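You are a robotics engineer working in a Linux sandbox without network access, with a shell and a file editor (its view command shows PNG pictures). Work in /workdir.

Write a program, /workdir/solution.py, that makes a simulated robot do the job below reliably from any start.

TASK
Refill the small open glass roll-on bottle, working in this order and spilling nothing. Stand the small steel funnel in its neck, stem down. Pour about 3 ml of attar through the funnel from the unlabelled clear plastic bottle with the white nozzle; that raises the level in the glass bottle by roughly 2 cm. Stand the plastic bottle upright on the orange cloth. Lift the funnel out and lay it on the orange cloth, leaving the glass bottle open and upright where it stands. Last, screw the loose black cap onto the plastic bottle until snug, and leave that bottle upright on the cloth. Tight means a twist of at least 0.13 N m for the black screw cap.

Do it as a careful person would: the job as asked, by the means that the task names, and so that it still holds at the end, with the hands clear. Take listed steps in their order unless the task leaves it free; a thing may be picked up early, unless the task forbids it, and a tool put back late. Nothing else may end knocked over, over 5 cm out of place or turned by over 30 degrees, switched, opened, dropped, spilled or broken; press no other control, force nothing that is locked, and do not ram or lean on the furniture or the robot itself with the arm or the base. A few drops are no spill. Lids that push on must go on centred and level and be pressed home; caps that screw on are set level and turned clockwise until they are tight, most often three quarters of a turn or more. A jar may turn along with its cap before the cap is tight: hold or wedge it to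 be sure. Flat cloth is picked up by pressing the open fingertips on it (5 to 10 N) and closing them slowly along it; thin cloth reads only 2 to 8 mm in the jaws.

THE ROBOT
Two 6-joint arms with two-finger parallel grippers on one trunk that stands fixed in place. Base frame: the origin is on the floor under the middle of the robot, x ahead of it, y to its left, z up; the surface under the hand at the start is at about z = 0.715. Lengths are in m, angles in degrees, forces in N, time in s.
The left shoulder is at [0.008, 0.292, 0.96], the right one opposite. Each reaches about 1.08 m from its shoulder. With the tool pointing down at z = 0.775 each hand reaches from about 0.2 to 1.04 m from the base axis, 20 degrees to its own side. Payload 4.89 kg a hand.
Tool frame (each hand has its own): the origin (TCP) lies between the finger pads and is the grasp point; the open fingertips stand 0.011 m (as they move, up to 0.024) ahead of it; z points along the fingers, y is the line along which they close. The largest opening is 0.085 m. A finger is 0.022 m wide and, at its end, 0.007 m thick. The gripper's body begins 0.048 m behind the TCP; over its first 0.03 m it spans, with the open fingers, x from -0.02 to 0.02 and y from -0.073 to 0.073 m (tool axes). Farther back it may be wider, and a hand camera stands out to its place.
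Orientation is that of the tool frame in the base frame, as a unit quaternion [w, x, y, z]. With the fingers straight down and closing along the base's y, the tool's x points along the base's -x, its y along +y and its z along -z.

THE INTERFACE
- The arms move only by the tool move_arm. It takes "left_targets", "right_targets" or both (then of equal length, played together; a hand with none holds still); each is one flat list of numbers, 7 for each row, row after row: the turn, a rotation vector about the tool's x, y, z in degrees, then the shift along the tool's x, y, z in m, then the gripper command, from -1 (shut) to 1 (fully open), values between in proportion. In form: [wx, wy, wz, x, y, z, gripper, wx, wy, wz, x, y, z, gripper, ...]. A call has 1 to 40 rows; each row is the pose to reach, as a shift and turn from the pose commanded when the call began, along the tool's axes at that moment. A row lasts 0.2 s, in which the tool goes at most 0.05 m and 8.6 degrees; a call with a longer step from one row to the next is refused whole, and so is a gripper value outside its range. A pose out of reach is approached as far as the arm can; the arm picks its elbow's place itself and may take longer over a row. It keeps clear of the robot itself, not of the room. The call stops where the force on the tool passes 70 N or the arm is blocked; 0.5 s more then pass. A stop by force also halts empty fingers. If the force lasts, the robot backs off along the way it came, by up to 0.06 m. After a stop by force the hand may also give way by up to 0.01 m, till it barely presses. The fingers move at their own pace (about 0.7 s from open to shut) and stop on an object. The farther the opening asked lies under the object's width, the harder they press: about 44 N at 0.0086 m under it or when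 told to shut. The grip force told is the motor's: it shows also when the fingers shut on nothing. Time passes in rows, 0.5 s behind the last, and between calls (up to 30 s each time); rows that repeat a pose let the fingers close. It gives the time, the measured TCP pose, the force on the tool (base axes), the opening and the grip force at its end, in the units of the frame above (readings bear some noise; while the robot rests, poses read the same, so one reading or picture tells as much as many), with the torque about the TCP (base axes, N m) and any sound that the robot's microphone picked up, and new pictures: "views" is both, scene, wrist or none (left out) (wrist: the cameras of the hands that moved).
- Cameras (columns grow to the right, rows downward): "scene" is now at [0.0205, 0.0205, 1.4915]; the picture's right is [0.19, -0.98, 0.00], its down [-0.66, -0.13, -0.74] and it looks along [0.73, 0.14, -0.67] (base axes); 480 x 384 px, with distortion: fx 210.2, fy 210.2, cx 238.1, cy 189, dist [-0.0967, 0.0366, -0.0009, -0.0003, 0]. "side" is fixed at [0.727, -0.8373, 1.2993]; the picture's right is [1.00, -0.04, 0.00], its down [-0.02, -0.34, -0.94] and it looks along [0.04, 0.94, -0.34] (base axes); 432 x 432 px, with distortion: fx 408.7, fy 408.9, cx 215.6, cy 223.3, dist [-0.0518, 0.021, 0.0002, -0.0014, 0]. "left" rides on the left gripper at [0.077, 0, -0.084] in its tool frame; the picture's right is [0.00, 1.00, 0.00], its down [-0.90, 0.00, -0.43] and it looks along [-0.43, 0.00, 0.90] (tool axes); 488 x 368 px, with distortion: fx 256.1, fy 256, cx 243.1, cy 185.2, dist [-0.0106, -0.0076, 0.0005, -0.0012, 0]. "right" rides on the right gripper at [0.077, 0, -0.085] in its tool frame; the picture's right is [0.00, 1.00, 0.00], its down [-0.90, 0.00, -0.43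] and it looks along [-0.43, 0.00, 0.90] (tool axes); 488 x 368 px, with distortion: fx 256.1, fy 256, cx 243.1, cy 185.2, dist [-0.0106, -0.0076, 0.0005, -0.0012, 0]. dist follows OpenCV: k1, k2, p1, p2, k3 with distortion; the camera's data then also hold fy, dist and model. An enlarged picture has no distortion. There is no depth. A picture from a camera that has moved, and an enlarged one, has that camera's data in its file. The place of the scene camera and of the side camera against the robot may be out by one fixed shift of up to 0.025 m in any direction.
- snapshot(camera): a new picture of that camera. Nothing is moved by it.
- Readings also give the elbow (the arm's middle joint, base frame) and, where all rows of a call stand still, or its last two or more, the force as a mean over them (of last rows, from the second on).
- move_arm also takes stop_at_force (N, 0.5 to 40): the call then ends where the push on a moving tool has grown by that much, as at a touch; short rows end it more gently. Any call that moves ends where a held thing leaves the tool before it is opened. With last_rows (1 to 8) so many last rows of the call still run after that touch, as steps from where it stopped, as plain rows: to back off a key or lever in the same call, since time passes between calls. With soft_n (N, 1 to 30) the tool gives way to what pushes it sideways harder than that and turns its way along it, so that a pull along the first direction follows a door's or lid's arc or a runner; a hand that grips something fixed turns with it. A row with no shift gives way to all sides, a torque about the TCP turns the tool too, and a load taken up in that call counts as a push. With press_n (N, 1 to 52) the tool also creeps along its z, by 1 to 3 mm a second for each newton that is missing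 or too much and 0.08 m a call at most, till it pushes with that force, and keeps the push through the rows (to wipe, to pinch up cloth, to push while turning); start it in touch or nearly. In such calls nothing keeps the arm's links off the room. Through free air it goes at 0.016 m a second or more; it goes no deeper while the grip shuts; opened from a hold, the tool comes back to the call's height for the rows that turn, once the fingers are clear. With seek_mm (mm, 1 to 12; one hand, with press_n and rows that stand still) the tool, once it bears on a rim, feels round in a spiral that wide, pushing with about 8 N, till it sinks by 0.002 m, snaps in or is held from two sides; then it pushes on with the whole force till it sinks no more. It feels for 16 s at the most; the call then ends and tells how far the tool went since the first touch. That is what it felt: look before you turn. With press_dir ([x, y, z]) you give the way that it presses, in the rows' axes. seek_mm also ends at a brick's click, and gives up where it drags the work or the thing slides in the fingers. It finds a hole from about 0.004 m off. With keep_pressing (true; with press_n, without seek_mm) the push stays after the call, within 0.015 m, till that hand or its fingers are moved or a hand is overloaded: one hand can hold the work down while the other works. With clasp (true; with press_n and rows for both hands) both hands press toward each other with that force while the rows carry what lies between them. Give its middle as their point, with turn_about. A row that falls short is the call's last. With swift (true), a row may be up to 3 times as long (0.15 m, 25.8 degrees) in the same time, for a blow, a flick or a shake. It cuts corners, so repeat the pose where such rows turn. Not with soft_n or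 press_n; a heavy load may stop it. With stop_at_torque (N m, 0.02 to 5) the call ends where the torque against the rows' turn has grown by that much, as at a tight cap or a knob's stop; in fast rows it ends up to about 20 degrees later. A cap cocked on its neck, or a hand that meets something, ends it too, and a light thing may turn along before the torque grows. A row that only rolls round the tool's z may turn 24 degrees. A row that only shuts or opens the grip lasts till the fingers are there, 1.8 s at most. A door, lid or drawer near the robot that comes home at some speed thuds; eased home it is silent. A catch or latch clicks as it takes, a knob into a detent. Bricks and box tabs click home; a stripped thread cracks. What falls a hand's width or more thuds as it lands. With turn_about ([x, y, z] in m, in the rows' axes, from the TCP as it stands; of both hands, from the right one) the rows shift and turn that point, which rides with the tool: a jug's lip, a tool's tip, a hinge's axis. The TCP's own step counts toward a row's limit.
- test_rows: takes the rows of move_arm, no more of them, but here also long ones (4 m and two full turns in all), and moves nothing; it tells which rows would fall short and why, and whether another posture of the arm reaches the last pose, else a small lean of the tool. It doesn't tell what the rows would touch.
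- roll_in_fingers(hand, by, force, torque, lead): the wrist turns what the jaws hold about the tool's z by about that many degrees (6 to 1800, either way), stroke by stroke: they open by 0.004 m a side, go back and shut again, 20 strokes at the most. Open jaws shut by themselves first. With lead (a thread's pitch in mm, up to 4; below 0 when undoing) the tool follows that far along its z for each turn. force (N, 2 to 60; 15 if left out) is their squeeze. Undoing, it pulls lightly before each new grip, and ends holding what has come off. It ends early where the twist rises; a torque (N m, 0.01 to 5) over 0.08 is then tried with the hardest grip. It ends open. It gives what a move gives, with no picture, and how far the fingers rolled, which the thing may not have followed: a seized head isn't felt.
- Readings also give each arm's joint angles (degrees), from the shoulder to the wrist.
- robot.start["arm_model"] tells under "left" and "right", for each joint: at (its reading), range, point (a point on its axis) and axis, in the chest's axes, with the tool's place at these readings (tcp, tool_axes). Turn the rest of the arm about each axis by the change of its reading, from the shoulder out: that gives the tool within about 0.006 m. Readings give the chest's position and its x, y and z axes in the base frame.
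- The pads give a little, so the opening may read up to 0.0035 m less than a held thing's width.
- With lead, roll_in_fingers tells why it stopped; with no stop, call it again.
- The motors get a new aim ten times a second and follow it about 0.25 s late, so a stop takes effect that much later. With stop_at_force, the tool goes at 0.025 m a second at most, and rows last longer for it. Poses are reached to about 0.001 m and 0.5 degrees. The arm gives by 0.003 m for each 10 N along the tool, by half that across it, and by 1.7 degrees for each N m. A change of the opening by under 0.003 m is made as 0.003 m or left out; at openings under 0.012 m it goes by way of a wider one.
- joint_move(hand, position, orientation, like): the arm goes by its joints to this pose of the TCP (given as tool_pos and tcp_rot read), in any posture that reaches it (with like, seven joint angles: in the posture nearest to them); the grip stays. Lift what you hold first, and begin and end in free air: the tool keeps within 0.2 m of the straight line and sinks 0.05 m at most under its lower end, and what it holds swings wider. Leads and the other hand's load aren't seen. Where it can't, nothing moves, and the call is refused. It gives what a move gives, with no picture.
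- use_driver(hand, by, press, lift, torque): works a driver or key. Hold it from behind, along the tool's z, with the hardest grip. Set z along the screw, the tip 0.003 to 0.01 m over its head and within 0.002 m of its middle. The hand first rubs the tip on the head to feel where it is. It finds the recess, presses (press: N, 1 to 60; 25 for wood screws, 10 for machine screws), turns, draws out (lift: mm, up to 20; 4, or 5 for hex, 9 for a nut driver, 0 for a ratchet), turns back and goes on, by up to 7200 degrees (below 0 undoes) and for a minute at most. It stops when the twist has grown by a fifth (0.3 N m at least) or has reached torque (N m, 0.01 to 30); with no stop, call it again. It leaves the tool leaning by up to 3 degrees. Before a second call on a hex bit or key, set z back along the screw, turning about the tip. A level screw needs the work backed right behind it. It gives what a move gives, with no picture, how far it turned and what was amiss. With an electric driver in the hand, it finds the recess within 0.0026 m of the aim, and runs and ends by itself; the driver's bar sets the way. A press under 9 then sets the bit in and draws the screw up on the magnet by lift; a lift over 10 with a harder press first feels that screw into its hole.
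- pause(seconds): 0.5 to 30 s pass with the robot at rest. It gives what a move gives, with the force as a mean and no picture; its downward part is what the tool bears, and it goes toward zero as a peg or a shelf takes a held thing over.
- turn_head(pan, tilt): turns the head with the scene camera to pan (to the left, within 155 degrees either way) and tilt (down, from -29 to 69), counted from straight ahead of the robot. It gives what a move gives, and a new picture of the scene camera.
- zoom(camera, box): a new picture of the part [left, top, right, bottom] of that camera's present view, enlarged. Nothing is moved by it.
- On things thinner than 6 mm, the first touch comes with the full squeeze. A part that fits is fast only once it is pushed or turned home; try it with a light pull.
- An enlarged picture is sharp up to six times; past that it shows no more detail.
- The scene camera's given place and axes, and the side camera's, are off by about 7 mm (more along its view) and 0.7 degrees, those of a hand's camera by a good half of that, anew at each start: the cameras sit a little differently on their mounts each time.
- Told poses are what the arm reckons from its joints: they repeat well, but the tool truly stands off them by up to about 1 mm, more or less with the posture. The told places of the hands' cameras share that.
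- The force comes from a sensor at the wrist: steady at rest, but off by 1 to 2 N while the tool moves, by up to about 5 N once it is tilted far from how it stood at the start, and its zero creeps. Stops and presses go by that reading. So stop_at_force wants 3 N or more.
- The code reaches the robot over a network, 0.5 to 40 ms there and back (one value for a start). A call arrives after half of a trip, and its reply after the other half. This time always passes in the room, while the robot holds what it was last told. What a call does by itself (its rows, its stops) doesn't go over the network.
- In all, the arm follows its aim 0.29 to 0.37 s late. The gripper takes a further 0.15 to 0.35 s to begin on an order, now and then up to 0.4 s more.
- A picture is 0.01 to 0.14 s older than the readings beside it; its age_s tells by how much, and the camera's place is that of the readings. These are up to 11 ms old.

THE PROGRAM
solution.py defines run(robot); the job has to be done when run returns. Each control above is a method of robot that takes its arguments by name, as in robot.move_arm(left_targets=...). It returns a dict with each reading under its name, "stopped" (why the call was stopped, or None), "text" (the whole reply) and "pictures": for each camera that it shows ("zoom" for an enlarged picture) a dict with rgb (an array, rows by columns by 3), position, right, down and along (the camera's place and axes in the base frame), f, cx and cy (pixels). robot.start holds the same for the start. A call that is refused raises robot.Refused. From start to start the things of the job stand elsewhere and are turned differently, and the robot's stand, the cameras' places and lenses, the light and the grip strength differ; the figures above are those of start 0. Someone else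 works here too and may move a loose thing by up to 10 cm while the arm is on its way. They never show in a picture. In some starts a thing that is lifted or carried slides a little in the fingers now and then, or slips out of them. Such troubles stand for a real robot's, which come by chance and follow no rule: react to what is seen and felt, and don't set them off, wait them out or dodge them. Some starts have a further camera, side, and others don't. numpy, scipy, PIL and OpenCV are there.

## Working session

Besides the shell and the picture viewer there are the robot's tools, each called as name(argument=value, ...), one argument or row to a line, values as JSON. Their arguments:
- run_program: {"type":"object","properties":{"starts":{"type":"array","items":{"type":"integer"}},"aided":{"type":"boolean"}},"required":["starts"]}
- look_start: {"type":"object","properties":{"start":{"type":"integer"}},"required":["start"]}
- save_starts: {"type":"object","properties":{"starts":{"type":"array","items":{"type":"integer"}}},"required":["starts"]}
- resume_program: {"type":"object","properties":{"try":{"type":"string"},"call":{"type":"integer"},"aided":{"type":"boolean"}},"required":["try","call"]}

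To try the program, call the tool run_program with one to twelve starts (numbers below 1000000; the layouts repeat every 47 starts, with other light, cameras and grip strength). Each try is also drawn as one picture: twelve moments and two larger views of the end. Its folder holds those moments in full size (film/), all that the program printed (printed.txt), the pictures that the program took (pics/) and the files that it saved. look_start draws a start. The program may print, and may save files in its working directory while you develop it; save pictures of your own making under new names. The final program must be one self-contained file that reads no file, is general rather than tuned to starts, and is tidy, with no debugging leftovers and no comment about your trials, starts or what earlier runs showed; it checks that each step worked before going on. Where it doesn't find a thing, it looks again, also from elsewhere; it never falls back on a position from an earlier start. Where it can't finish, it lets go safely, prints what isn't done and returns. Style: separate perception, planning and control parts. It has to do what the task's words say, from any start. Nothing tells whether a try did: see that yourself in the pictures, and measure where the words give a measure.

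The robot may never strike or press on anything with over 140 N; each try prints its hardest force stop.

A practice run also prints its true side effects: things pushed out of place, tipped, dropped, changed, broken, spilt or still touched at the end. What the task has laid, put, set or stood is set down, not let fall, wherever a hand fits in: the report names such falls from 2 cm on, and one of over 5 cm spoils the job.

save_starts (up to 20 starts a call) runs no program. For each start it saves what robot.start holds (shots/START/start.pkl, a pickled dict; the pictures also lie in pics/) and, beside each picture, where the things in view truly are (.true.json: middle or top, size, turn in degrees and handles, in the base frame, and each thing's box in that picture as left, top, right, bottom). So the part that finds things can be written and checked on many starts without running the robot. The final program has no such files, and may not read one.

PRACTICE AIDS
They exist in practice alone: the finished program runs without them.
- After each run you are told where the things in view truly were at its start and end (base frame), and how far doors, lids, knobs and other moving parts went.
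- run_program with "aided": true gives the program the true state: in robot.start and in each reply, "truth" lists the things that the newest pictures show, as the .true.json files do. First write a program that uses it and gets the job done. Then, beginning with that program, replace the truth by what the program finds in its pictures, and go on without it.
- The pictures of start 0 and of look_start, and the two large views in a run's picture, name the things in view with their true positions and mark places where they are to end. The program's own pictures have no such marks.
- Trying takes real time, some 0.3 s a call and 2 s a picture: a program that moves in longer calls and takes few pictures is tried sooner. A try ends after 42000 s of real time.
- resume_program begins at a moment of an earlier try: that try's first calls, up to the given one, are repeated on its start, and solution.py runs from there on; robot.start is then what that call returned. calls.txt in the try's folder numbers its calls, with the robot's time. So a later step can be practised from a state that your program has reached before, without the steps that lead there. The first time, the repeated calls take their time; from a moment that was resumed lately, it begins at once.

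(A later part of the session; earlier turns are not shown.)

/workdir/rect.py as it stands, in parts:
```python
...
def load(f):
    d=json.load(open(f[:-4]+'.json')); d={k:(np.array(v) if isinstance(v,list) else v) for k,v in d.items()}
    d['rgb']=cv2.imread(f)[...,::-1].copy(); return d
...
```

```bash
cd /workdir && ls -la . src parts runs | head -120
```

```text
.:
total 120
drwxr-xr-x  9 agent agent  4096 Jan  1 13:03 .
drwxr-xr-x 22 root  root   4096 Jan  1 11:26 ..
-rw-r--r--  1 agent agent  3289 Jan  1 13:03 collect.py
-rw-r--r--  1 agent agent  1457 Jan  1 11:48 e1.py
-rw-r--r--  1 agent agent   594 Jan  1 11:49 e2.py
-rw-r--r--  1 agent agent  3037 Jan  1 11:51 e3.py
-rw-r--r--  1 agent agent   809 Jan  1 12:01 e4.py
-rw-r--r--  1 agent agent  2648 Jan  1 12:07 e5.py
-rw-r--r--  1 agent agent  1116 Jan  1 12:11 e6.py
-rw-r--r--  1 agent agent  1535 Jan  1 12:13 e7.py
-rw-r--r--  1 agent agent  1416 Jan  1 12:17 e8.py
-rw-r--r--  1 agent agent  1274 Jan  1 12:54 e9.py
-rw-r--r--  1 agent agent   392 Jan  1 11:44 full.py
-rw-r--r--  1 agent agent   830 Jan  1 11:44 mont.py
drwxr-xr-x  2 agent agent  4096 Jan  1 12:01 parts
drwxr-xr-x  2 agent agent  4096 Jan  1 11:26 pics
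-rw-r--r--  1 agent agent  1542 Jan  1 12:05 rect.py
drwxr-xr-x 15 agent agent  4096 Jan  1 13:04 runs
-rw-r--r--  1 agent agent   687 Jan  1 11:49 sheet.py
drwxr-xr-x 52 agent agent  4096 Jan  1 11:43 shots
-rw-r--r--  1 agent agent 13220 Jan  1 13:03 solution.py
drwxr-xr-x  2 agent agent  4096 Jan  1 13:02 src
drwxr-xr-x  3 agent agent  4096 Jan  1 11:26 start0
-rw-r--r--  1 agent agent   634 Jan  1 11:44 summ.py
-rw-r--r--  1 agent agent   549 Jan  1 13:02 t.py
drwxr-xr-x  2 agent agent  4096 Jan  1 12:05 v

parts:
total 16
drwxr-xr-x 2 agent agent 4096 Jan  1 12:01 .
drwxr-xr-x 9 agent agent 4096 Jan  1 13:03 ..
-rw-r--r-- 1 agent agent 2826 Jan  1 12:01 dev.py
-rw-r--r-- 1 agent agent 4016 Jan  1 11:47 kin.py

runs:
total 60
drwxr-xr-x 15 agent agent 4096 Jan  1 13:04 .
drwxr-xr-x  9 agent agent 4096 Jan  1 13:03 ..
drwxr-xr-x  3 agent agent 4096 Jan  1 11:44 004_start18
drwxr-xr-x  4 agent agent 4096 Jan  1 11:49 005_start3
drwxr-xr-x  4 agent agent 4096 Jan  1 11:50 006_start7
drwxr-xr-x  4 agent agent 4096 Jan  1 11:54 007_start7
drwxr-xr-x  4 agent agent 4096 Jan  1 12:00 008_start7
drwxr-xr-x  4 agent agent 4096 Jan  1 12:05 009_start7
drwxr-xr-x  4 agent agent 4096 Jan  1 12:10 010_start40
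drwxr-xr-x  4 agent agent 4096 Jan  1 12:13 011_start40
drwxr-xr-x  4 agent agent 4096 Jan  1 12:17 012_start40
drwxr-xr-x  4 agent agent 4096 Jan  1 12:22 013_start40
drwxr-xr-x  4 agent agent 4096 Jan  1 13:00 014_start40
drwxr-xr-x  4 agent agent 4096 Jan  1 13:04 015_start0
drwxr-xr-x  4 agent agent 4096 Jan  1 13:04 015_start18

src:
total 20
drwxr-xr-x 2 agent agent 4096 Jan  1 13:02 .
drwxr-xr-x 9 agent agent 4096 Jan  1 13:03 ..
-rw-r--r-- 1 agent agent 4065 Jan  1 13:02 a_geometry.py
-rw-r--r-- 1 agent agent 5866 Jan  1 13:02 c1_kinematics.py
```

```bash
cd /workdir && cat src/a_geometry.py src/c1_kinematics.py collect.py
```

```text
"""Refill a roll-on bottle through a funnel, then cap the bottle that was poured from.

The parts are: geometry, perception (pictures to poses), planning (poses to safe paths),
control (paths to robot calls) and the job, which runs and checks the steps in their order.
"""
import itertools
import math

import cv2
import numpy as np
from scipy.optimize import least_squares, minimize
from scipy.spatial.distance import cdist
from scipy.spatial.transform import Rotation

# ======================================================================================
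# Geometry
# ======================================================================================

HANDS = ("left", "right")
UP = np.array([0.0, 0.0, 1.0])


class Trouble(Exception):
    """A step cannot go on as planned."""


def other(hand):
    return HANDS[hand == "left"]


def side_of(hand):
    return 1.0 if hand == "left" else -1.0


def norm(v):
    return math.sqrt(float(np.dot(v, v)))


def unit(v):
    return np.asarray(v, float) / norm(v)


def cross(a, b):
    return np.array([a[1] * b[2] - a[2] * b[1], a[2] * b[0] - a[0] * b[2], a[0] * b[1] - a[1] * b[0]])


def flat(v):
    return np.array([v[0], v[1], 0.0])


def spin(vector):
    """Rotation matrix of a rotation vector in radians."""
    return cv2.Rodrigues(np.array(vector, float))[0]


def turn(axis, degrees):
    return spin(unit(axis) * math.radians(degrees))


def angle_between(a, b):
    return math.degrees(math.atan2(norm(cross(a, b)), float(np.dot(a, b))))


def swing(a, b):
    """The shortest rotation that takes direction a to direction b."""
    axis = cross(a, b)
    return turn(axis if norm(axis) > 1e-9 else across(a)[0], angle_between(a, b))


def across(axis):
    """Two unit vectors at right angles to the axis and to each other."""
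    u = unit(cross(axis, (1.0, 0.0, 0.0) if abs(axis[0]) < 0.8 else (0.0, 1.0, 0.0)))
    return u, cross(unit(axis), u)


def heading(azimuth, elevation=0.0):
    a, e = math.radians(azimuth), math.radians(elevation)
    return np.array([math.cos(a) * math.cos(e), math.sin(a) * math.cos(e), math.sin(e)])


def azimuth_of(v):
    return math.degrees(math.atan2(v[1], v[0]))


def wrap(degrees):
    return (degrees + 180.0) % 360.0 - 180.0


class Pose:
    """A place p and a rotation matrix R. For a thing, p is its foot and z runs along its axis."""

    def __init__(self, p, R=np.eye(3)):
        self.p, self.R = np.array(p, float), np.array(R, float)

    def __mul__(self, inner):
        return Pose(self.at(inner.p), self.R @ inner.R)

    @property
    def z(self):
        return self.R[:, 2]

    @property
    def tilt(self):
        return angle_between(self.z, UP)

    def inv(self):
        return Pose(-self.R.T @ self.p, self.R.T)

    def at(self, points):
        return np.asarray(points, float) @ self.R.T + self.p

    def local(self, points):
        return (np.asarray(points, float) - self.p) @ self.R

    def along(self, length):
        return self.p + length * self.z

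    def shifted(self, v):
        return Pose(self.p + v, self.R)

    def raised(self, height):
        return self.shifted(height * UP)

    def turned(self, R, about):
        return Pose(about + R @ (self.p - about), R @ self.R)

    def rotvec(self):
        return Rotation.from_matrix(self.R).as_rotvec()

    def angle_to(self, goal):
        return math.degrees(math.acos(min(1.0, max(-1.0, (np.sum(self.R * goal.R) - 1) / 2))))

    def line_to(self, goal, step=0.02, degrees=6.0):
        """Evenly spaced poses from here (left out) to the goal."""
        count = max(1, math.ceil(max(norm(goal.p - self.p) / step, self.angle_to(goal) / degrees)))
        w = (self.inv() * goal).rotvec()
        return [Pose(self.p + t * (goal.p - self.p), self.R @ spin(t * w)) for t in np.arange(1, count + 1) / count]


def tool_axes(azimuth, pitch, roll=0.0):
    """Fingers swung up from straight down by pitch; roll 0 has the camera underneath, 180 on top."""
    return turn(UP, azimuth) @ turn((0, 1, 0), -pitch) @ np.diag([-1.0, 1.0, -1.0]) @ turn(UP, roll)


# ======================================================================================
# Planning: kinematics and clearances
# ======================================================================================

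FULL_OPENING = 0.085


class Arm:
    """Closed-form kinematics of one arm. The left arm is the mirror image of the right one."""

    def __init__(self, start, hand):
        model = start["arm_model"][hand]
        points, axes = np.array(model["point"]), np.array(model["axis"])
        n = unit(axes[1])
        self.mirror = np.array([1.0, -side_of(hand), 1.0])
        self.base = points[0] + start["chest position"]
        self.upper, self.fore = (norm(v - n * (v @ n)) for v in (points[3] - points[1], points[4] - points[3]))
        self.offset = abs((points[5] - points[0]) @ n)
        self.link = abs((points[6] - points[5]) @ unit(axes[5]))
        self.tool = abs((model["tcp"] - points[5]) @ unit(axes[6]))
        self.low, self.high = (np.delete(model["range"], 2, 0) + [4.0, -4.0]).T

    def solve(self, pose, flipped):
        """Joint angles that reach the pose with some travel to spare, or None."""
        z, x = self.mirror * pose.z, self.mirror * pose.R[:, 0]
        wrist = self.mirror * (pose.p - self.base) - self.tool * z
        radius = math.hypot(wrist[0], wrist[1])
        if radius < 2 * self.offset:
            return None
        q1 = math.atan2(wrist[1], wrist[0]) - math.asin(self.offset / radius)
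        ahead, n = np.array([math.cos(q1), math.sin(q1), 0.0]), np.array([-math.sin(q1), math.cos(q1), 0.0])
        link = cross(z, n)
        sine = -norm(link) if flipped else norm(link)
        if abs(sine) < 0.3:
            return None
        link /= sine
        end = wrist - self.link * link
        out, up = end @ ahead, end[2]
        cosine = (out ** 2 + up ** 2 - self.upper ** 2 - self.fore ** 2) / (2 * self.upper * self.fore)
        if abs(cosine) > 0.985:
            return None
        q3 = math.acos(cosine)
        q2 = math.atan2(out, up) - math.atan2(self.fore * math.sin(q3), self.upper + self.fore * cosine)
        q4 = q2 + q3 + math.pi / 2 - math.atan2(link @ ahead, link[2])
        q = np.degrees([q1, q2, q3, q4, math.atan2(sine, z @ n), math.atan2(cross(x, link) @ z, -link @ x)])
        middle = (self.low[3] + self.high[3]) / 2
        q[3] = middle + wrap(q[3] - middle)
        return q if np.all(q > self.low) and np.all(q < self.high) else None

    def forward(self, q):
        """The tool's pose and the corners of the arm from the shoulder to the wrist."""
        q1, q2, q3, q4, q5, q6 = np.radians(q)
        ahead, n = np.array([math.cos(q1), math.sin(q1), 0.0]), np.array([-math.sin(q1), math.cos(q1), 0.0])
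        upper, fore, link = (math.sin(a) * ahead + math.cos(a) * UP for a in (q2, q2 + q3, q2 + q3 - q4 + math.pi / 2))
        z = math.cos(q5) * n + math.sin(q5) * cross(n, link)
        x = -math.cos(q6) * link - math.sin(q6) * cross(z, link)
        steps = [self.offset * n, self.upper * upper, -self.offset * n, self.fore * fore, self.offset * n,
                 self.link * link, self.tool * z]
        corners = np.cumsum(steps, 0) * self.mirror + self.base
        x, z = self.mirror * x, self.mirror * z
        return Pose(corners[-1], np.column_stack([x, cross(z, x), z])), corners

    def spare(self, q):
        """How much farther the arm could stretch."""
        return self.upper + self.fore - math.sqrt(self.upper ** 2 + self.fore ** 2
                                                  + 2 * self.upper * self.fore * math.cos(math.radians(q[2])))

    def bearing(self, point):
        """The azimuth of the arm's own plane when it reaches for the point."""
        v = self.mirror * (point - self.base)
        return self.mirror[1] * (azimuth_of(v) - math.degrees(math.asin(self.offset / norm(flat(v)))))


# Balls that cover an arm: the link, the place along it and the radius.
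ARM_BALLS = np.array([(0, 0.6, 0.06), (0, 0.8, 0.06), (0, 1, 0.07), (1, 1, 0.07), (2, 0.2, 0.05), (2, 0.35, 0.05),
                      (2, 0.5, 0.05), (2, 0.65, 0.05), (2, 0.8, 0.05), (2, 1, 0.06), (3, 0.5, 0.05), (3, 1, 0.06),
                      (4, 0.5, 0.048), (4, 1, 0.06), (5, 0.17, 0.043)])


def arm_balls(corners):
    link, part = ARM_BALLS[:, 0].astype(int), ARM_BALLS[:, 1:2]
    return corners[link] * (1 - part) + corners[link + 1] * part, ARM_BALLS[:, 2]


def hand_boxes(opening):
    """Boxes in tool axes that cover the hand, as low and high corners; the fingers come first."""
    y = opening / 2
    s = 0.013 * (1 - (max(opening - 0.008, 0.0) / 0.077) ** 2)
    wide = 0.062 + 0.15 * opening
    boxes = []
    for low, high in (((-0.011, y, s - 0.026), (0.011, y + 0.014, s + 0.011)),
                      ((-0.016, y, s - 0.045), (0.016, y + 0.034, s - 0.026)),
                      ((-0.02, y, -0.05), (0.02, min(y + 0.044, wide), s - 0.045))):
        boxes += [(low, high), ((low[0], -high[1], low[2]), (high[0], -low[1], high[2]))]
    boxes += [((-0.02, -wide, -0.098), (0.02, wide, -0.048)),
              ((-0.036, -0.036, -0.19), (0.036, 0.036, -0.096)),
              ((-0.054, -0.017, -0.122), (-0.03, 0.017, -0.08)),
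              ((0.036, -0.014, -0.124), (0.1, 0.014, -0.08))]
    return np.array(boxes).transpose(1, 0, 2)


def hand_points(opening, spacing):
    """Points on the edges and faces of the hand's boxes."""
    grids = [np.meshgrid(*(np.linspace(a, b, 2 + int((b - a) / spacing)) for a, b in zip(low, high)))
             for low, high in zip(*hand_boxes(opening))]
    return np.vstack([np.stack(g, -1).reshape(-1, 3) for g in grids])


def box_distance(points, low, high):
    """Signed distance from each point to the nearest box."""
    d = np.maximum(low - points[:, None], points[:, None] - high)
    return (np.sqrt((np.maximum(d, 0) ** 2).sum(2)) + np.minimum(d.max(2), 0)).min(1)

import pickle
def pose_of(r, h):
    q = r[h + '_tcp_rot']
    return Pose(r[h + '_tool_pos'], Rotation.from_quat([q[1], q[2], q[3], q[0]]).as_matrix())
def cam_of(p):
    return Pose(p['position'], Rotation.from_matrix(np.column_stack([p['right'], p['down'], p['along']])).as_matrix())
def look_pose(mount, target, azimuth, elevation, distance, roll, lean=16):
    ray = heading(azimuth, -elevation)
    right = heading(azimuth + 90)
    R = turn(ray, roll) @ turn(right, -lean) @ np.column_stack([right, cross(ray, right), ray])
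    return Pose(target - distance * ray, R) * mount.inv()
def run(robot):
    st = robot.start; A = {h: Arm(st, h) for h in HANDS}
    cmd = {h: pose_of(st, h) for h in HANDS}; home = dict(cmd)
    mount = {h: cmd[h].inv() * cam_of(st['pictures'][h]) for h in HANDS}
    C = np.array([t for t in st['truth'] if t['name'] == 'orange cloth'][0]['top']) + np.append(np.random.default_rng(int(st['left_tool_pos'][0]*1e4)).uniform(-0.015, 0.015, 2), 0)
    def go(h, P):
        q0, q1 = A[h].solve(cmd[h], False), A[h].solve(P, False)
        P0 = cmd[h]; n = int(max(np.abs(q1 - q0).max() / 4.5, norm(P.p - P0.p) / 0.025)) + 2
        poses = [A[h].forward(q0 + (q1 - q0) * t)[0] for t in np.arange(1, n + 1) / n] + [P]
        while poses:
            part, poses = poses[:40], poses[40:]; rows = []
            for Q in part:
                D = cmd[h].inv() * Q; rows += [*np.degrees(D.rotvec()), *D.p, 1.0]
            r = robot.move_arm(**{h + '_targets': [float(x) for x in rows]}); cmd[h] = part[-1]
        e = norm(pose_of(r, h).p - P.p)
        if e > 0.002 or r['stopped']: print('short', e, r['text'][-200:])
        return r
    views = []; truth = {}
    corners = np.array([C + [x, y, z] for x in (-0.13, 0.13) for y in (-0.22, 0.22) for z in (0, 0.07)])
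    for h in HANDS:
        s = side_of(h); p0 = st['pictures'][h]
        go(other(h), Pose([0.5, -s * 0.35, 1.2], tool_axes(0, 0)))
        for k, (a, e, d, roll) in enumerate(((50, 45, 0.36, 0), (10, 38, 0.36, 0), (30, 55, 0.36, 80))):
            P = look_pose(mount[h], C, -s * a, e, d, -s * roll)
            if A[h].solve(P, False) is None: print('no ik', h, k); continue
            r = go(h, P); T = pose_of(r, h)
            v = (T * mount[h]).local(corners); u = v[:, :2] / v[:, 2:] * p0['f'] + [p0['cx'], p0['cy']]
            H, W = p0['rgb'].shape[:2]; lo = np.maximum(u.min(0), 0); hi = np.minimum(u.max(0), [W, H * 0.75])
            size = np.array([W, H]) / 2
            n = np.ceil((hi - lo) / size - 0.25).astype(int)
            for i in range(n[0]):
                for j in range(n[1]):
                    c = lo + (hi - lo) * (np.array([i, j]) + 0.5) / n
                    tl = np.clip(c - size / 2, 0, np.array([W, H]) - size).astype(int)
                    z = robot.zoom(camera=h, box=[int(tl[0]), int(tl[1]), int(tl[0] + size[0]), int(tl[1] + size[1])])
                    views.append(dict(hand=h, k=k, tool=(T.p, T.R), pic=z['pictures']['zoom']))
                    for t in z['truth']:
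                        if t['name'] not in truth or ('centre' in t and norm(t['centre'] - C) < norm(truth[t['name']]['centre'] - C)): truth[t['name']] = t
    pickle.dump(dict(views=views, truth=truth, start=st, C=C), open('survey.pkl', 'wb'))
    print(len(views))
```

```bash
cd /workdir && cat sheet.py rect.py parts/dev.py summ.py && python -c "
import pickle,numpy as np,cv2
S=pickle.load(open('runs/015_start0/survey.pkl','rb'))
print(S['C']); 
for k,t in S['truth'].items(): print(k,{a:(np.round(b,3).tolist() if not isinstance(b,(str,dict)) else b) for a,b in t.items() if a not in('name',)})
for v in S['views']: print(v['hand'],v['k'],v['pic']['rgb'].shape,round(v['pic']['f']),np.round(v['pic']['position'],3), list(v['pic'].keys()) if v is S['views'][0] else '')
ims=[cv2.resize(v['pic']['rgb'],(366,276),interpolation=cv2.INTER_AREA) for v in S['views']]
while len(ims)%4: ims.append(ims[0]*0)
cv2.imwrite('v/m.png',np.vstack([np.hstack(ims[i:i+4]) for i in range(0,len(ims),4)])[:,:,::-1])
"
```

```text
import sys,cv2,glob,numpy as np,os
def sheet(files,cols=4,W=470,out='v/m.png'):
    ims=[]
    for f in files:
        a=cv2.imread(f); H=int(W*0.755); s=min(W/a.shape[1],H/a.shape[0]); a=cv2.resize(a,(int(a.shape[1]*s),int(a.shape[0]*s)),interpolation=cv2.INTER_AREA if s<1 else cv2.INTER_CUBIC)
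        o=np.zeros((H,W,3),np.uint8); o[:a.shape[0],:a.shape[1]]=a
        cv2.putText(o,os.path.basename(f)[:-4],(3,14),0,0.5,(0,255,255),1); ims.append(o)
    while len(ims)%cols: ims.append(np.zeros_like(ims[0]))
    cv2.imwrite(out,np.vstack([np.hstack(ims[i:i+cols]) for i in range(0,len(ims),cols)]))
if __name__=='__main__':
    sheet(sys.argv[3:],int(sys.argv[1]),int(sys.argv[2]))
import json,cv2,numpy as np,sys
def load(f):
    d=json.load(open(f[:-4]+'.json')); d={k:(np.array(v) if isinstance(v,list) else v) for k,v in d.items()}
    d['rgb']=cv2.imread(f)[...,::-1].copy(); return d
def proj(p,X):
    v=X-p['position']; z=v@p['along']; x=v@p['right']/z; y=v@p['down']/z
    if 'dist' in p:
        k1,k2,p1,p2,k3=p['dist']; r=x*x+y*y; g=1+k1*r+k2*r*r
        x,y=x*g+2*p1*x*y+p2*(r+2*x*x),y*g+p1*(r+2*y*y)+2*p2*x*y
    return np.stack([x*p['f']+p['cx'],y*p.get('fy',p['f'])+p['cy']],-1)
def rect(p,foot,w=30,h0=-10,h1=70,s=10,grid=True):
    foot=np.array(foot,float); d=foot-p['position']; d[2]=0; d/=np.linalg.norm(d); u=np.array([d[1],-d[0],0])
    xs=np.arange(-w*s,w*s)/s/1000; zs=np.arange(h1*s,h0*s,-1)/s/1000
    X=foot+xs[None,:,None]*u+zs[:,None,None]*np.array([0,0,1.])
    m=proj(p,X).astype(np.float32); o=cv2.remap(p['rgb'],m[...,0],m[...,1],cv2.INTER_CUBIC)[...,::-1].copy()
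    if grid:
        for z in range(h0,h1,5):
            y=int((h1-z)*s); cv2.line(o,(0,y),(12,y),(255,0,0),1); cv2.putText(o,str(z),(14,y+4),0,0.4,(255,0,0),1)
            for x in range(-w,w,5): cv2.circle(o,(int((x+w)*s),y),1,(255,0,0) if x else (0,128,0),-1)
    return o
def stack(rows,out='v/m.png'):
    rr=[]
    for r in rows:
        H=max(a.shape[0] for a in r); rr.append(np.hstack([cv2.copyMakeBorder(a if a.ndim==3 else cv2.cvtColor(a,cv2.COLOR_GRAY2BGR),0,H-a.shape[0],0,2,0) for a in r]))
    W=max(a.shape[1] for a in rr); cv2.imwrite(out,np.vstack([cv2.copyMakeBorder(a,0,2,0,W-a.shape[1],0) for a in rr]))

import pickle, time
VERBOSE = False
def pose_of(r, h):
    q = r[h + '_tcp_rot']
    return Pose(r[h + '_tool_pos'], Rotation.from_quat([q[1], q[2], q[3], q[0]]).as_matrix())

class Dev:
    def __init__(self, robot):
        self.robot = robot; self.r = robot.start
        self.grip = {h: 1.0 for h in ('left', 'right')}
        self.cmd = {h: pose_of(self.r, h) for h in self.grip}
        self.log = []
    def truth(self, name, r=None):
        for t in (r or self.robot.start).get('truth', []):
            if t['name'] == name: return t
    def path(self, h, poses, grip=None, **kw):
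        if grip is not None: self.grip[h] = grip
        while poses:
            part, poses = poses[:40], poses[40:]
            c = self.cmd[h].inv(); rows = []
            for P in part:
                D = c * P
                rows += list(np.degrees(Rotation.from_matrix(D.R).as_rotvec())) + list(D.p) + [self.grip[h]]
            self.r = self.robot.move_arm(**{h + '_targets': [float(x) for x in rows]}, **kw)
            self.cmd[h] = part[-1]
            if self.r['stopped']:
                print('STOP', self.r['stopped']); self.cmd[h] = pose_of(self.r, h); break
        return self.r
    def go(self, h, P, grip=None, step=0.03, deg=7, hold=1, **kw):
        c = self.cmd[h]
        n = max(1, int(math.ceil(max(np.linalg.norm(P.p - c.p) / step, c.angle_to(P) / deg))))
        r = self.path(h, [c.blend(P, (i + 1) / n) for i in range(n)] + [P] * hold, grip, **kw)
        M = pose_of(r, h)
        if VERBOSE: print('go', h, 't', r['time'], 'err', ((M.p - P.p) * 1000).round(1), round(M.angle_to(P), 2), 'F', r[h + '_wrist_force'], 'open', r[h + '_opening'], r[h + '_grip_force'], r[h + '_joint angles'])
        return r
    def jump(self, h, P, q):
        qq = Rotation.from_matrix(P.R).as_quat()
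        self.r = self.robot.joint_move(hand=h, position=[float(x) for x in P.p], orientation=[float(x) for x in (qq[3], qq[0], qq[1], qq[2])], like=[float(x) for x in np.insert(q, 2, 0)])
        self.cmd[h] = P
        M = pose_of(self.r, h)
        print('jump', h, 't', self.r['time'], 'err', ((M.p - P.p) * 1000).round(1), round(M.angle_to(P), 2), self.r[h + '_joint angles'], self.r['stopped'])
    def snap(self, cam):
        r = self.robot.snapshot(camera=cam); self.last = r
        return r['pictures'][cam]
    def zoom_at(self, cam, pic, point, factor):
        v = np.asarray(point) - pic['position']
        u = np.array([v @ pic['right'], v @ pic['down']]) / (v @ pic['along']) * pic['f'] + [pic['cx'], pic['cy']]
        H, W = pic['rgb'].shape[:2]; w, h = W / factor, H / factor
        l = min(max(u[0] - w / 2, 0), W - w); t = min(max(u[1] - h / 2, 0), H - h)
        r = self.robot.zoom(camera=cam, box=[int(l), int(t), int(l + w), int(t + h)]); self.last = r
        return r['pictures']['zoom']
import pickle, json, glob,os
for s in range(50):
    if not os.path.exists(f'shots/{s}/start.pkl'): continue
    d=pickle.load(open(f'shots/{s}/start.pkl','rb'))
    th={}
    for f in glob.glob(f'shots/{s}/pics/*.true.json'):
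        for t in json.load(open(f))['things']: 
            if 'size' in t or t['name'] not in th: th[t['name']]=t
    print(s, 'side' in d['pictures'], d['left_tool_pos'], d['right_tool_pos'], d['head pan, tilt'], end=' ')
    for n,t in sorted(th.items()):
        print('|',n.split()[-1][:6],t.get('centre',t.get('top')),t.get('size') if s<3 else '',t.get('yaw'),t.get('tilt') or '',end=' ')
    print()
[ 0.98430043 -0.0441317   0.845     ]
small steel funnel {'centre': [0.981, -0.125, 0.865], 'size': [0.041, 0.039, 0.04], 'yaw': 48.0, 'tilt': 0, 'foot_top_z': [0.845, 0.885]}
roll-on bottle {'centre': [0.918, -0.121, 0.878], 'size': [0.018, 0.018, 0.066], 'yaw': -180.0, 'tilt': 0, 'foot_top_z': [0.845, 0.911]}
cloth-covered stand {'centre': [0.971, -0.037, 0.78], 'size': [0.522, 0.316, 0.13], 'yaw': -90.0, 'tilt': 0, 'foot_top_z': [0.715, 0.845]}
plain plastic bottle {'centre': [1.005, 0.009, 0.891], 'size': [0.046, 0.046, 0.092], 'yaw': -51.0, 'tilt': 0, 'foot_top_z': [0.845, 0.937]}
orange cloth {'top': [0.975, -0.045, 0.845], 'size': [0.32, 0.2], 'yaw': -90.0}
white nozzle {'centre': [1.005, 0.009, 0.937], 'size': [0.02, 0.02, 0.022], 'yaw': -51.0, 'tilt': 0, 'foot_top_z': [0.926, 0.948]}
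black screw cap {'centre': [0.943, 0.006, 0.858], 'size': [0.026, 0.026, 0.026], 'yaw': -90.0, 'tilt': 0, 'foot_top_z': [0.845, 0.871]}
roller plug {'centre': [0.995, -0.051, 0.851], 'size': [0.012, 0.012, 0.016], 'yaw': 136.0, 'tilt': 80, 'foot_top_z': [0.842, 0.86]}
syringe plunger {'centre': [0.734, 0.103, 0.724], 'handles': [[0.73, 0.066, 0.724]], 'moves': 'slides', 'axis': [-0.1, -0.99, 0.01], 'now': -0.0, 'shut_open': [0.0, 0.058]}
syringe {'centre': [0.736, 0.122, 0.724], 'size': [0.018, 0.029, 0.086], 'yaw': -96.0, 'tilt': 90, 'foot_top_z': [0.714, 0.733]}
attar stock bottle {'centre': [0.87, 0.33, 0.761], 'size': [0.046, 0.046, 0.092], 'yaw': -87.0, 'tilt': 0, 'foot_top_z': [0.715, 0.806]}
felt pen {'centre': [0.664, 0.111, 0.719], 'size': [0.009, 0.008, 0.078], 'yaw': 8.0, 'tilt': 90, 'foot_top_z': [0.714, 0.725]}
tester card {'centre': [0.67, -0.19, 0.715], 'size': [0.085, 0.055, 0.001], 'yaw': -86.0, 'tilt': 0, 'foot_top_z': [0.715, 0.716]}
atomiser button {'centre': [0.89, -0.44, 0.813], 'handles': [[0.89, -0.44, 0.819]], 'moves': 'slides', 'axis': [0.0, 0.0, -1.0], 'now': -0.0, 'shut_open': [0.0, 0.006]}
rose water atomiser {'centre': [0.89, -0.44, 0.758], 'size': [0.038, 0.038, 0.086], 'yaw': -90.0, 'tilt': 0, 'foot_top_z': [0.715, 0.801]}
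glass stirring rod {'centre': [1.04, -0.455, 0.775], 'size': [0.006, 0.006, 0.13], 'yaw': -90.0, 'tilt': 31, 'foot_top_z': [0.717, 0.832]}
steel tumbler {'centre': [1.04, -0.44, 0.75], 'size': [0.053, 0.053, 0.07], 'yaw': -90.0, 'tilt': 0, 'foot_top_z': [0.715, 0.785]}
left 0 (372, 488, 3) 506 [0.819 0.152 1.1  ] ['position', 'right', 'down', 'along', 'f', 'cx', 'cy', 'age_s', 'rgb']
left 0 (372, 488, 3) 494 [0.819 0.152 1.1  ] 
left 1 (372, 488, 3) 497 [0.704 0.005 1.066] 
left 1 (372, 488, 3) 493 [0.704 0.005 1.066] 
left 2 (372, 488, 3) 504 [0.806 0.06  1.14 ] 
left 2 (372, 488, 3) 508 [0.806 0.06  1.14 ] 
left 2 (372, 488, 3) 493 [0.806 0.06  1.14 ] 
left 2 (372, 488, 3) 499 [0.806 0.06  1.14 ] 
right 0 (372, 488, 3) 499 [ 0.819 -0.238  1.1  ] 
right 0 (372, 488, 3) 504 [ 0.819 -0.238  1.1  ] 
right 1 (372, 488, 3) 497 [ 0.704 -0.094  1.067] 
right 1 (372, 488, 3) 493 [ 0.704 -0.094  1.067] 
right 2 (372, 488, 3) 497 [ 0.805 -0.148  1.139] 
right 2 (372, 488, 3) 503 [ 0.805 -0.148  1.139] 
right 2 (372, 488, 3) 502 [ 0.805 -0.148  1.139] 
right 2 (372, 488, 3) 506 [ 0.805 -0.148  1.139] 
```

View /workdir/v/m.png

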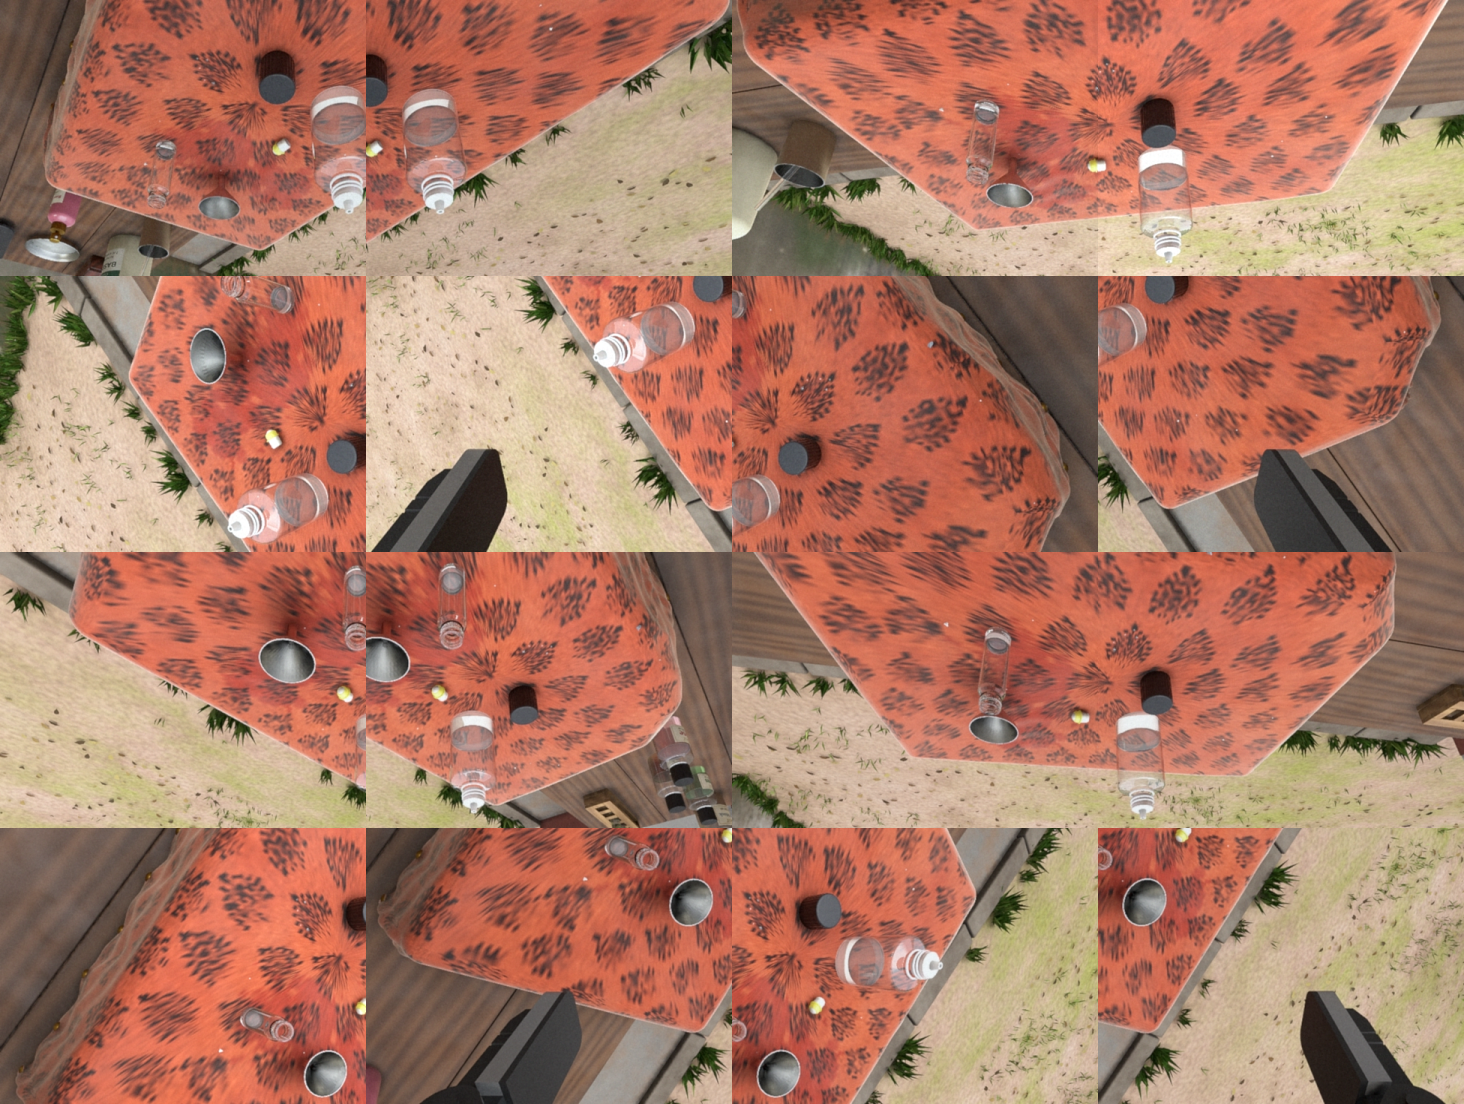

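```bash
cd /workdir && python -c "
import pickle,numpy as np,cv2
ims=[]
for s,ks in ((0,(0,2,9)),(18,(0,2,9))):
  S=pickle.load(open(f'runs/015_start{s}/survey.pkl','rb'))
  for k in ks:
    a=S['views'][k]['pic']['rgb'].astype(np.float32)
    m=(a[...,0]>a[...,1]*1.3)&(a[...,0]>a[...,2]*1.3)
    X=a[m]; c=np.cov(X.T); w,v=np.linalg.eigh(c); print(s,k,np.sqrt(w).round(1),v.T.round(2).tolist(),X.mean(0).round())
    al=c[0,2]/c[0,0]
    b=a[...,2]-al*a[...,0]; b=(b-np.median(b[m]))*2.5+80
    ims.append(np.clip(b,0,255).astype(np.uint8))
cv2.imwrite('v/m.png',np.vstack([np.hstack(ims[i:i+3]) for i in range(0,len(ims),3)]))
"
```

```text
0 0 [ 3.4 13.8 46.8] [[0.15, -0.76, 0.63], [-0.54, 0.47, 0.7], [-0.83, -0.44, -0.34]] [162.  93.  77.]
0 2 [ 2.9 13.4 48.8] [[0.16, -0.76, 0.63], [-0.53, 0.47, 0.7], [-0.83, -0.45, -0.33]] [185. 107.  88.]
0 9 [ 2.8 14.3 50.7] [[0.14, -0.74, 0.65], [-0.54, 0.49, 0.68], [-0.83, -0.45, -0.34]] [179. 101.  83.]
18 0 [ 3.6 15.5 54.3] [[0.1, -0.73, 0.67], [-0.49, 0.55, 0.67], [-0.86, -0.4, -0.31]] [163.  95.  75.]
18 2 [ 3.1 15.9 62.5] [[0.09, -0.72, 0.69], [-0.56, 0.54, 0.63], [-0.82, -0.44, -0.35]] [182. 105.  83.]
18 9 [ 3.  16.4 54. ] [[0.1, -0.71, 0.7], [-0.49, 0.57, 0.66], [-0.86, -0.41, -0.29]] [177.  99.  78.]
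```

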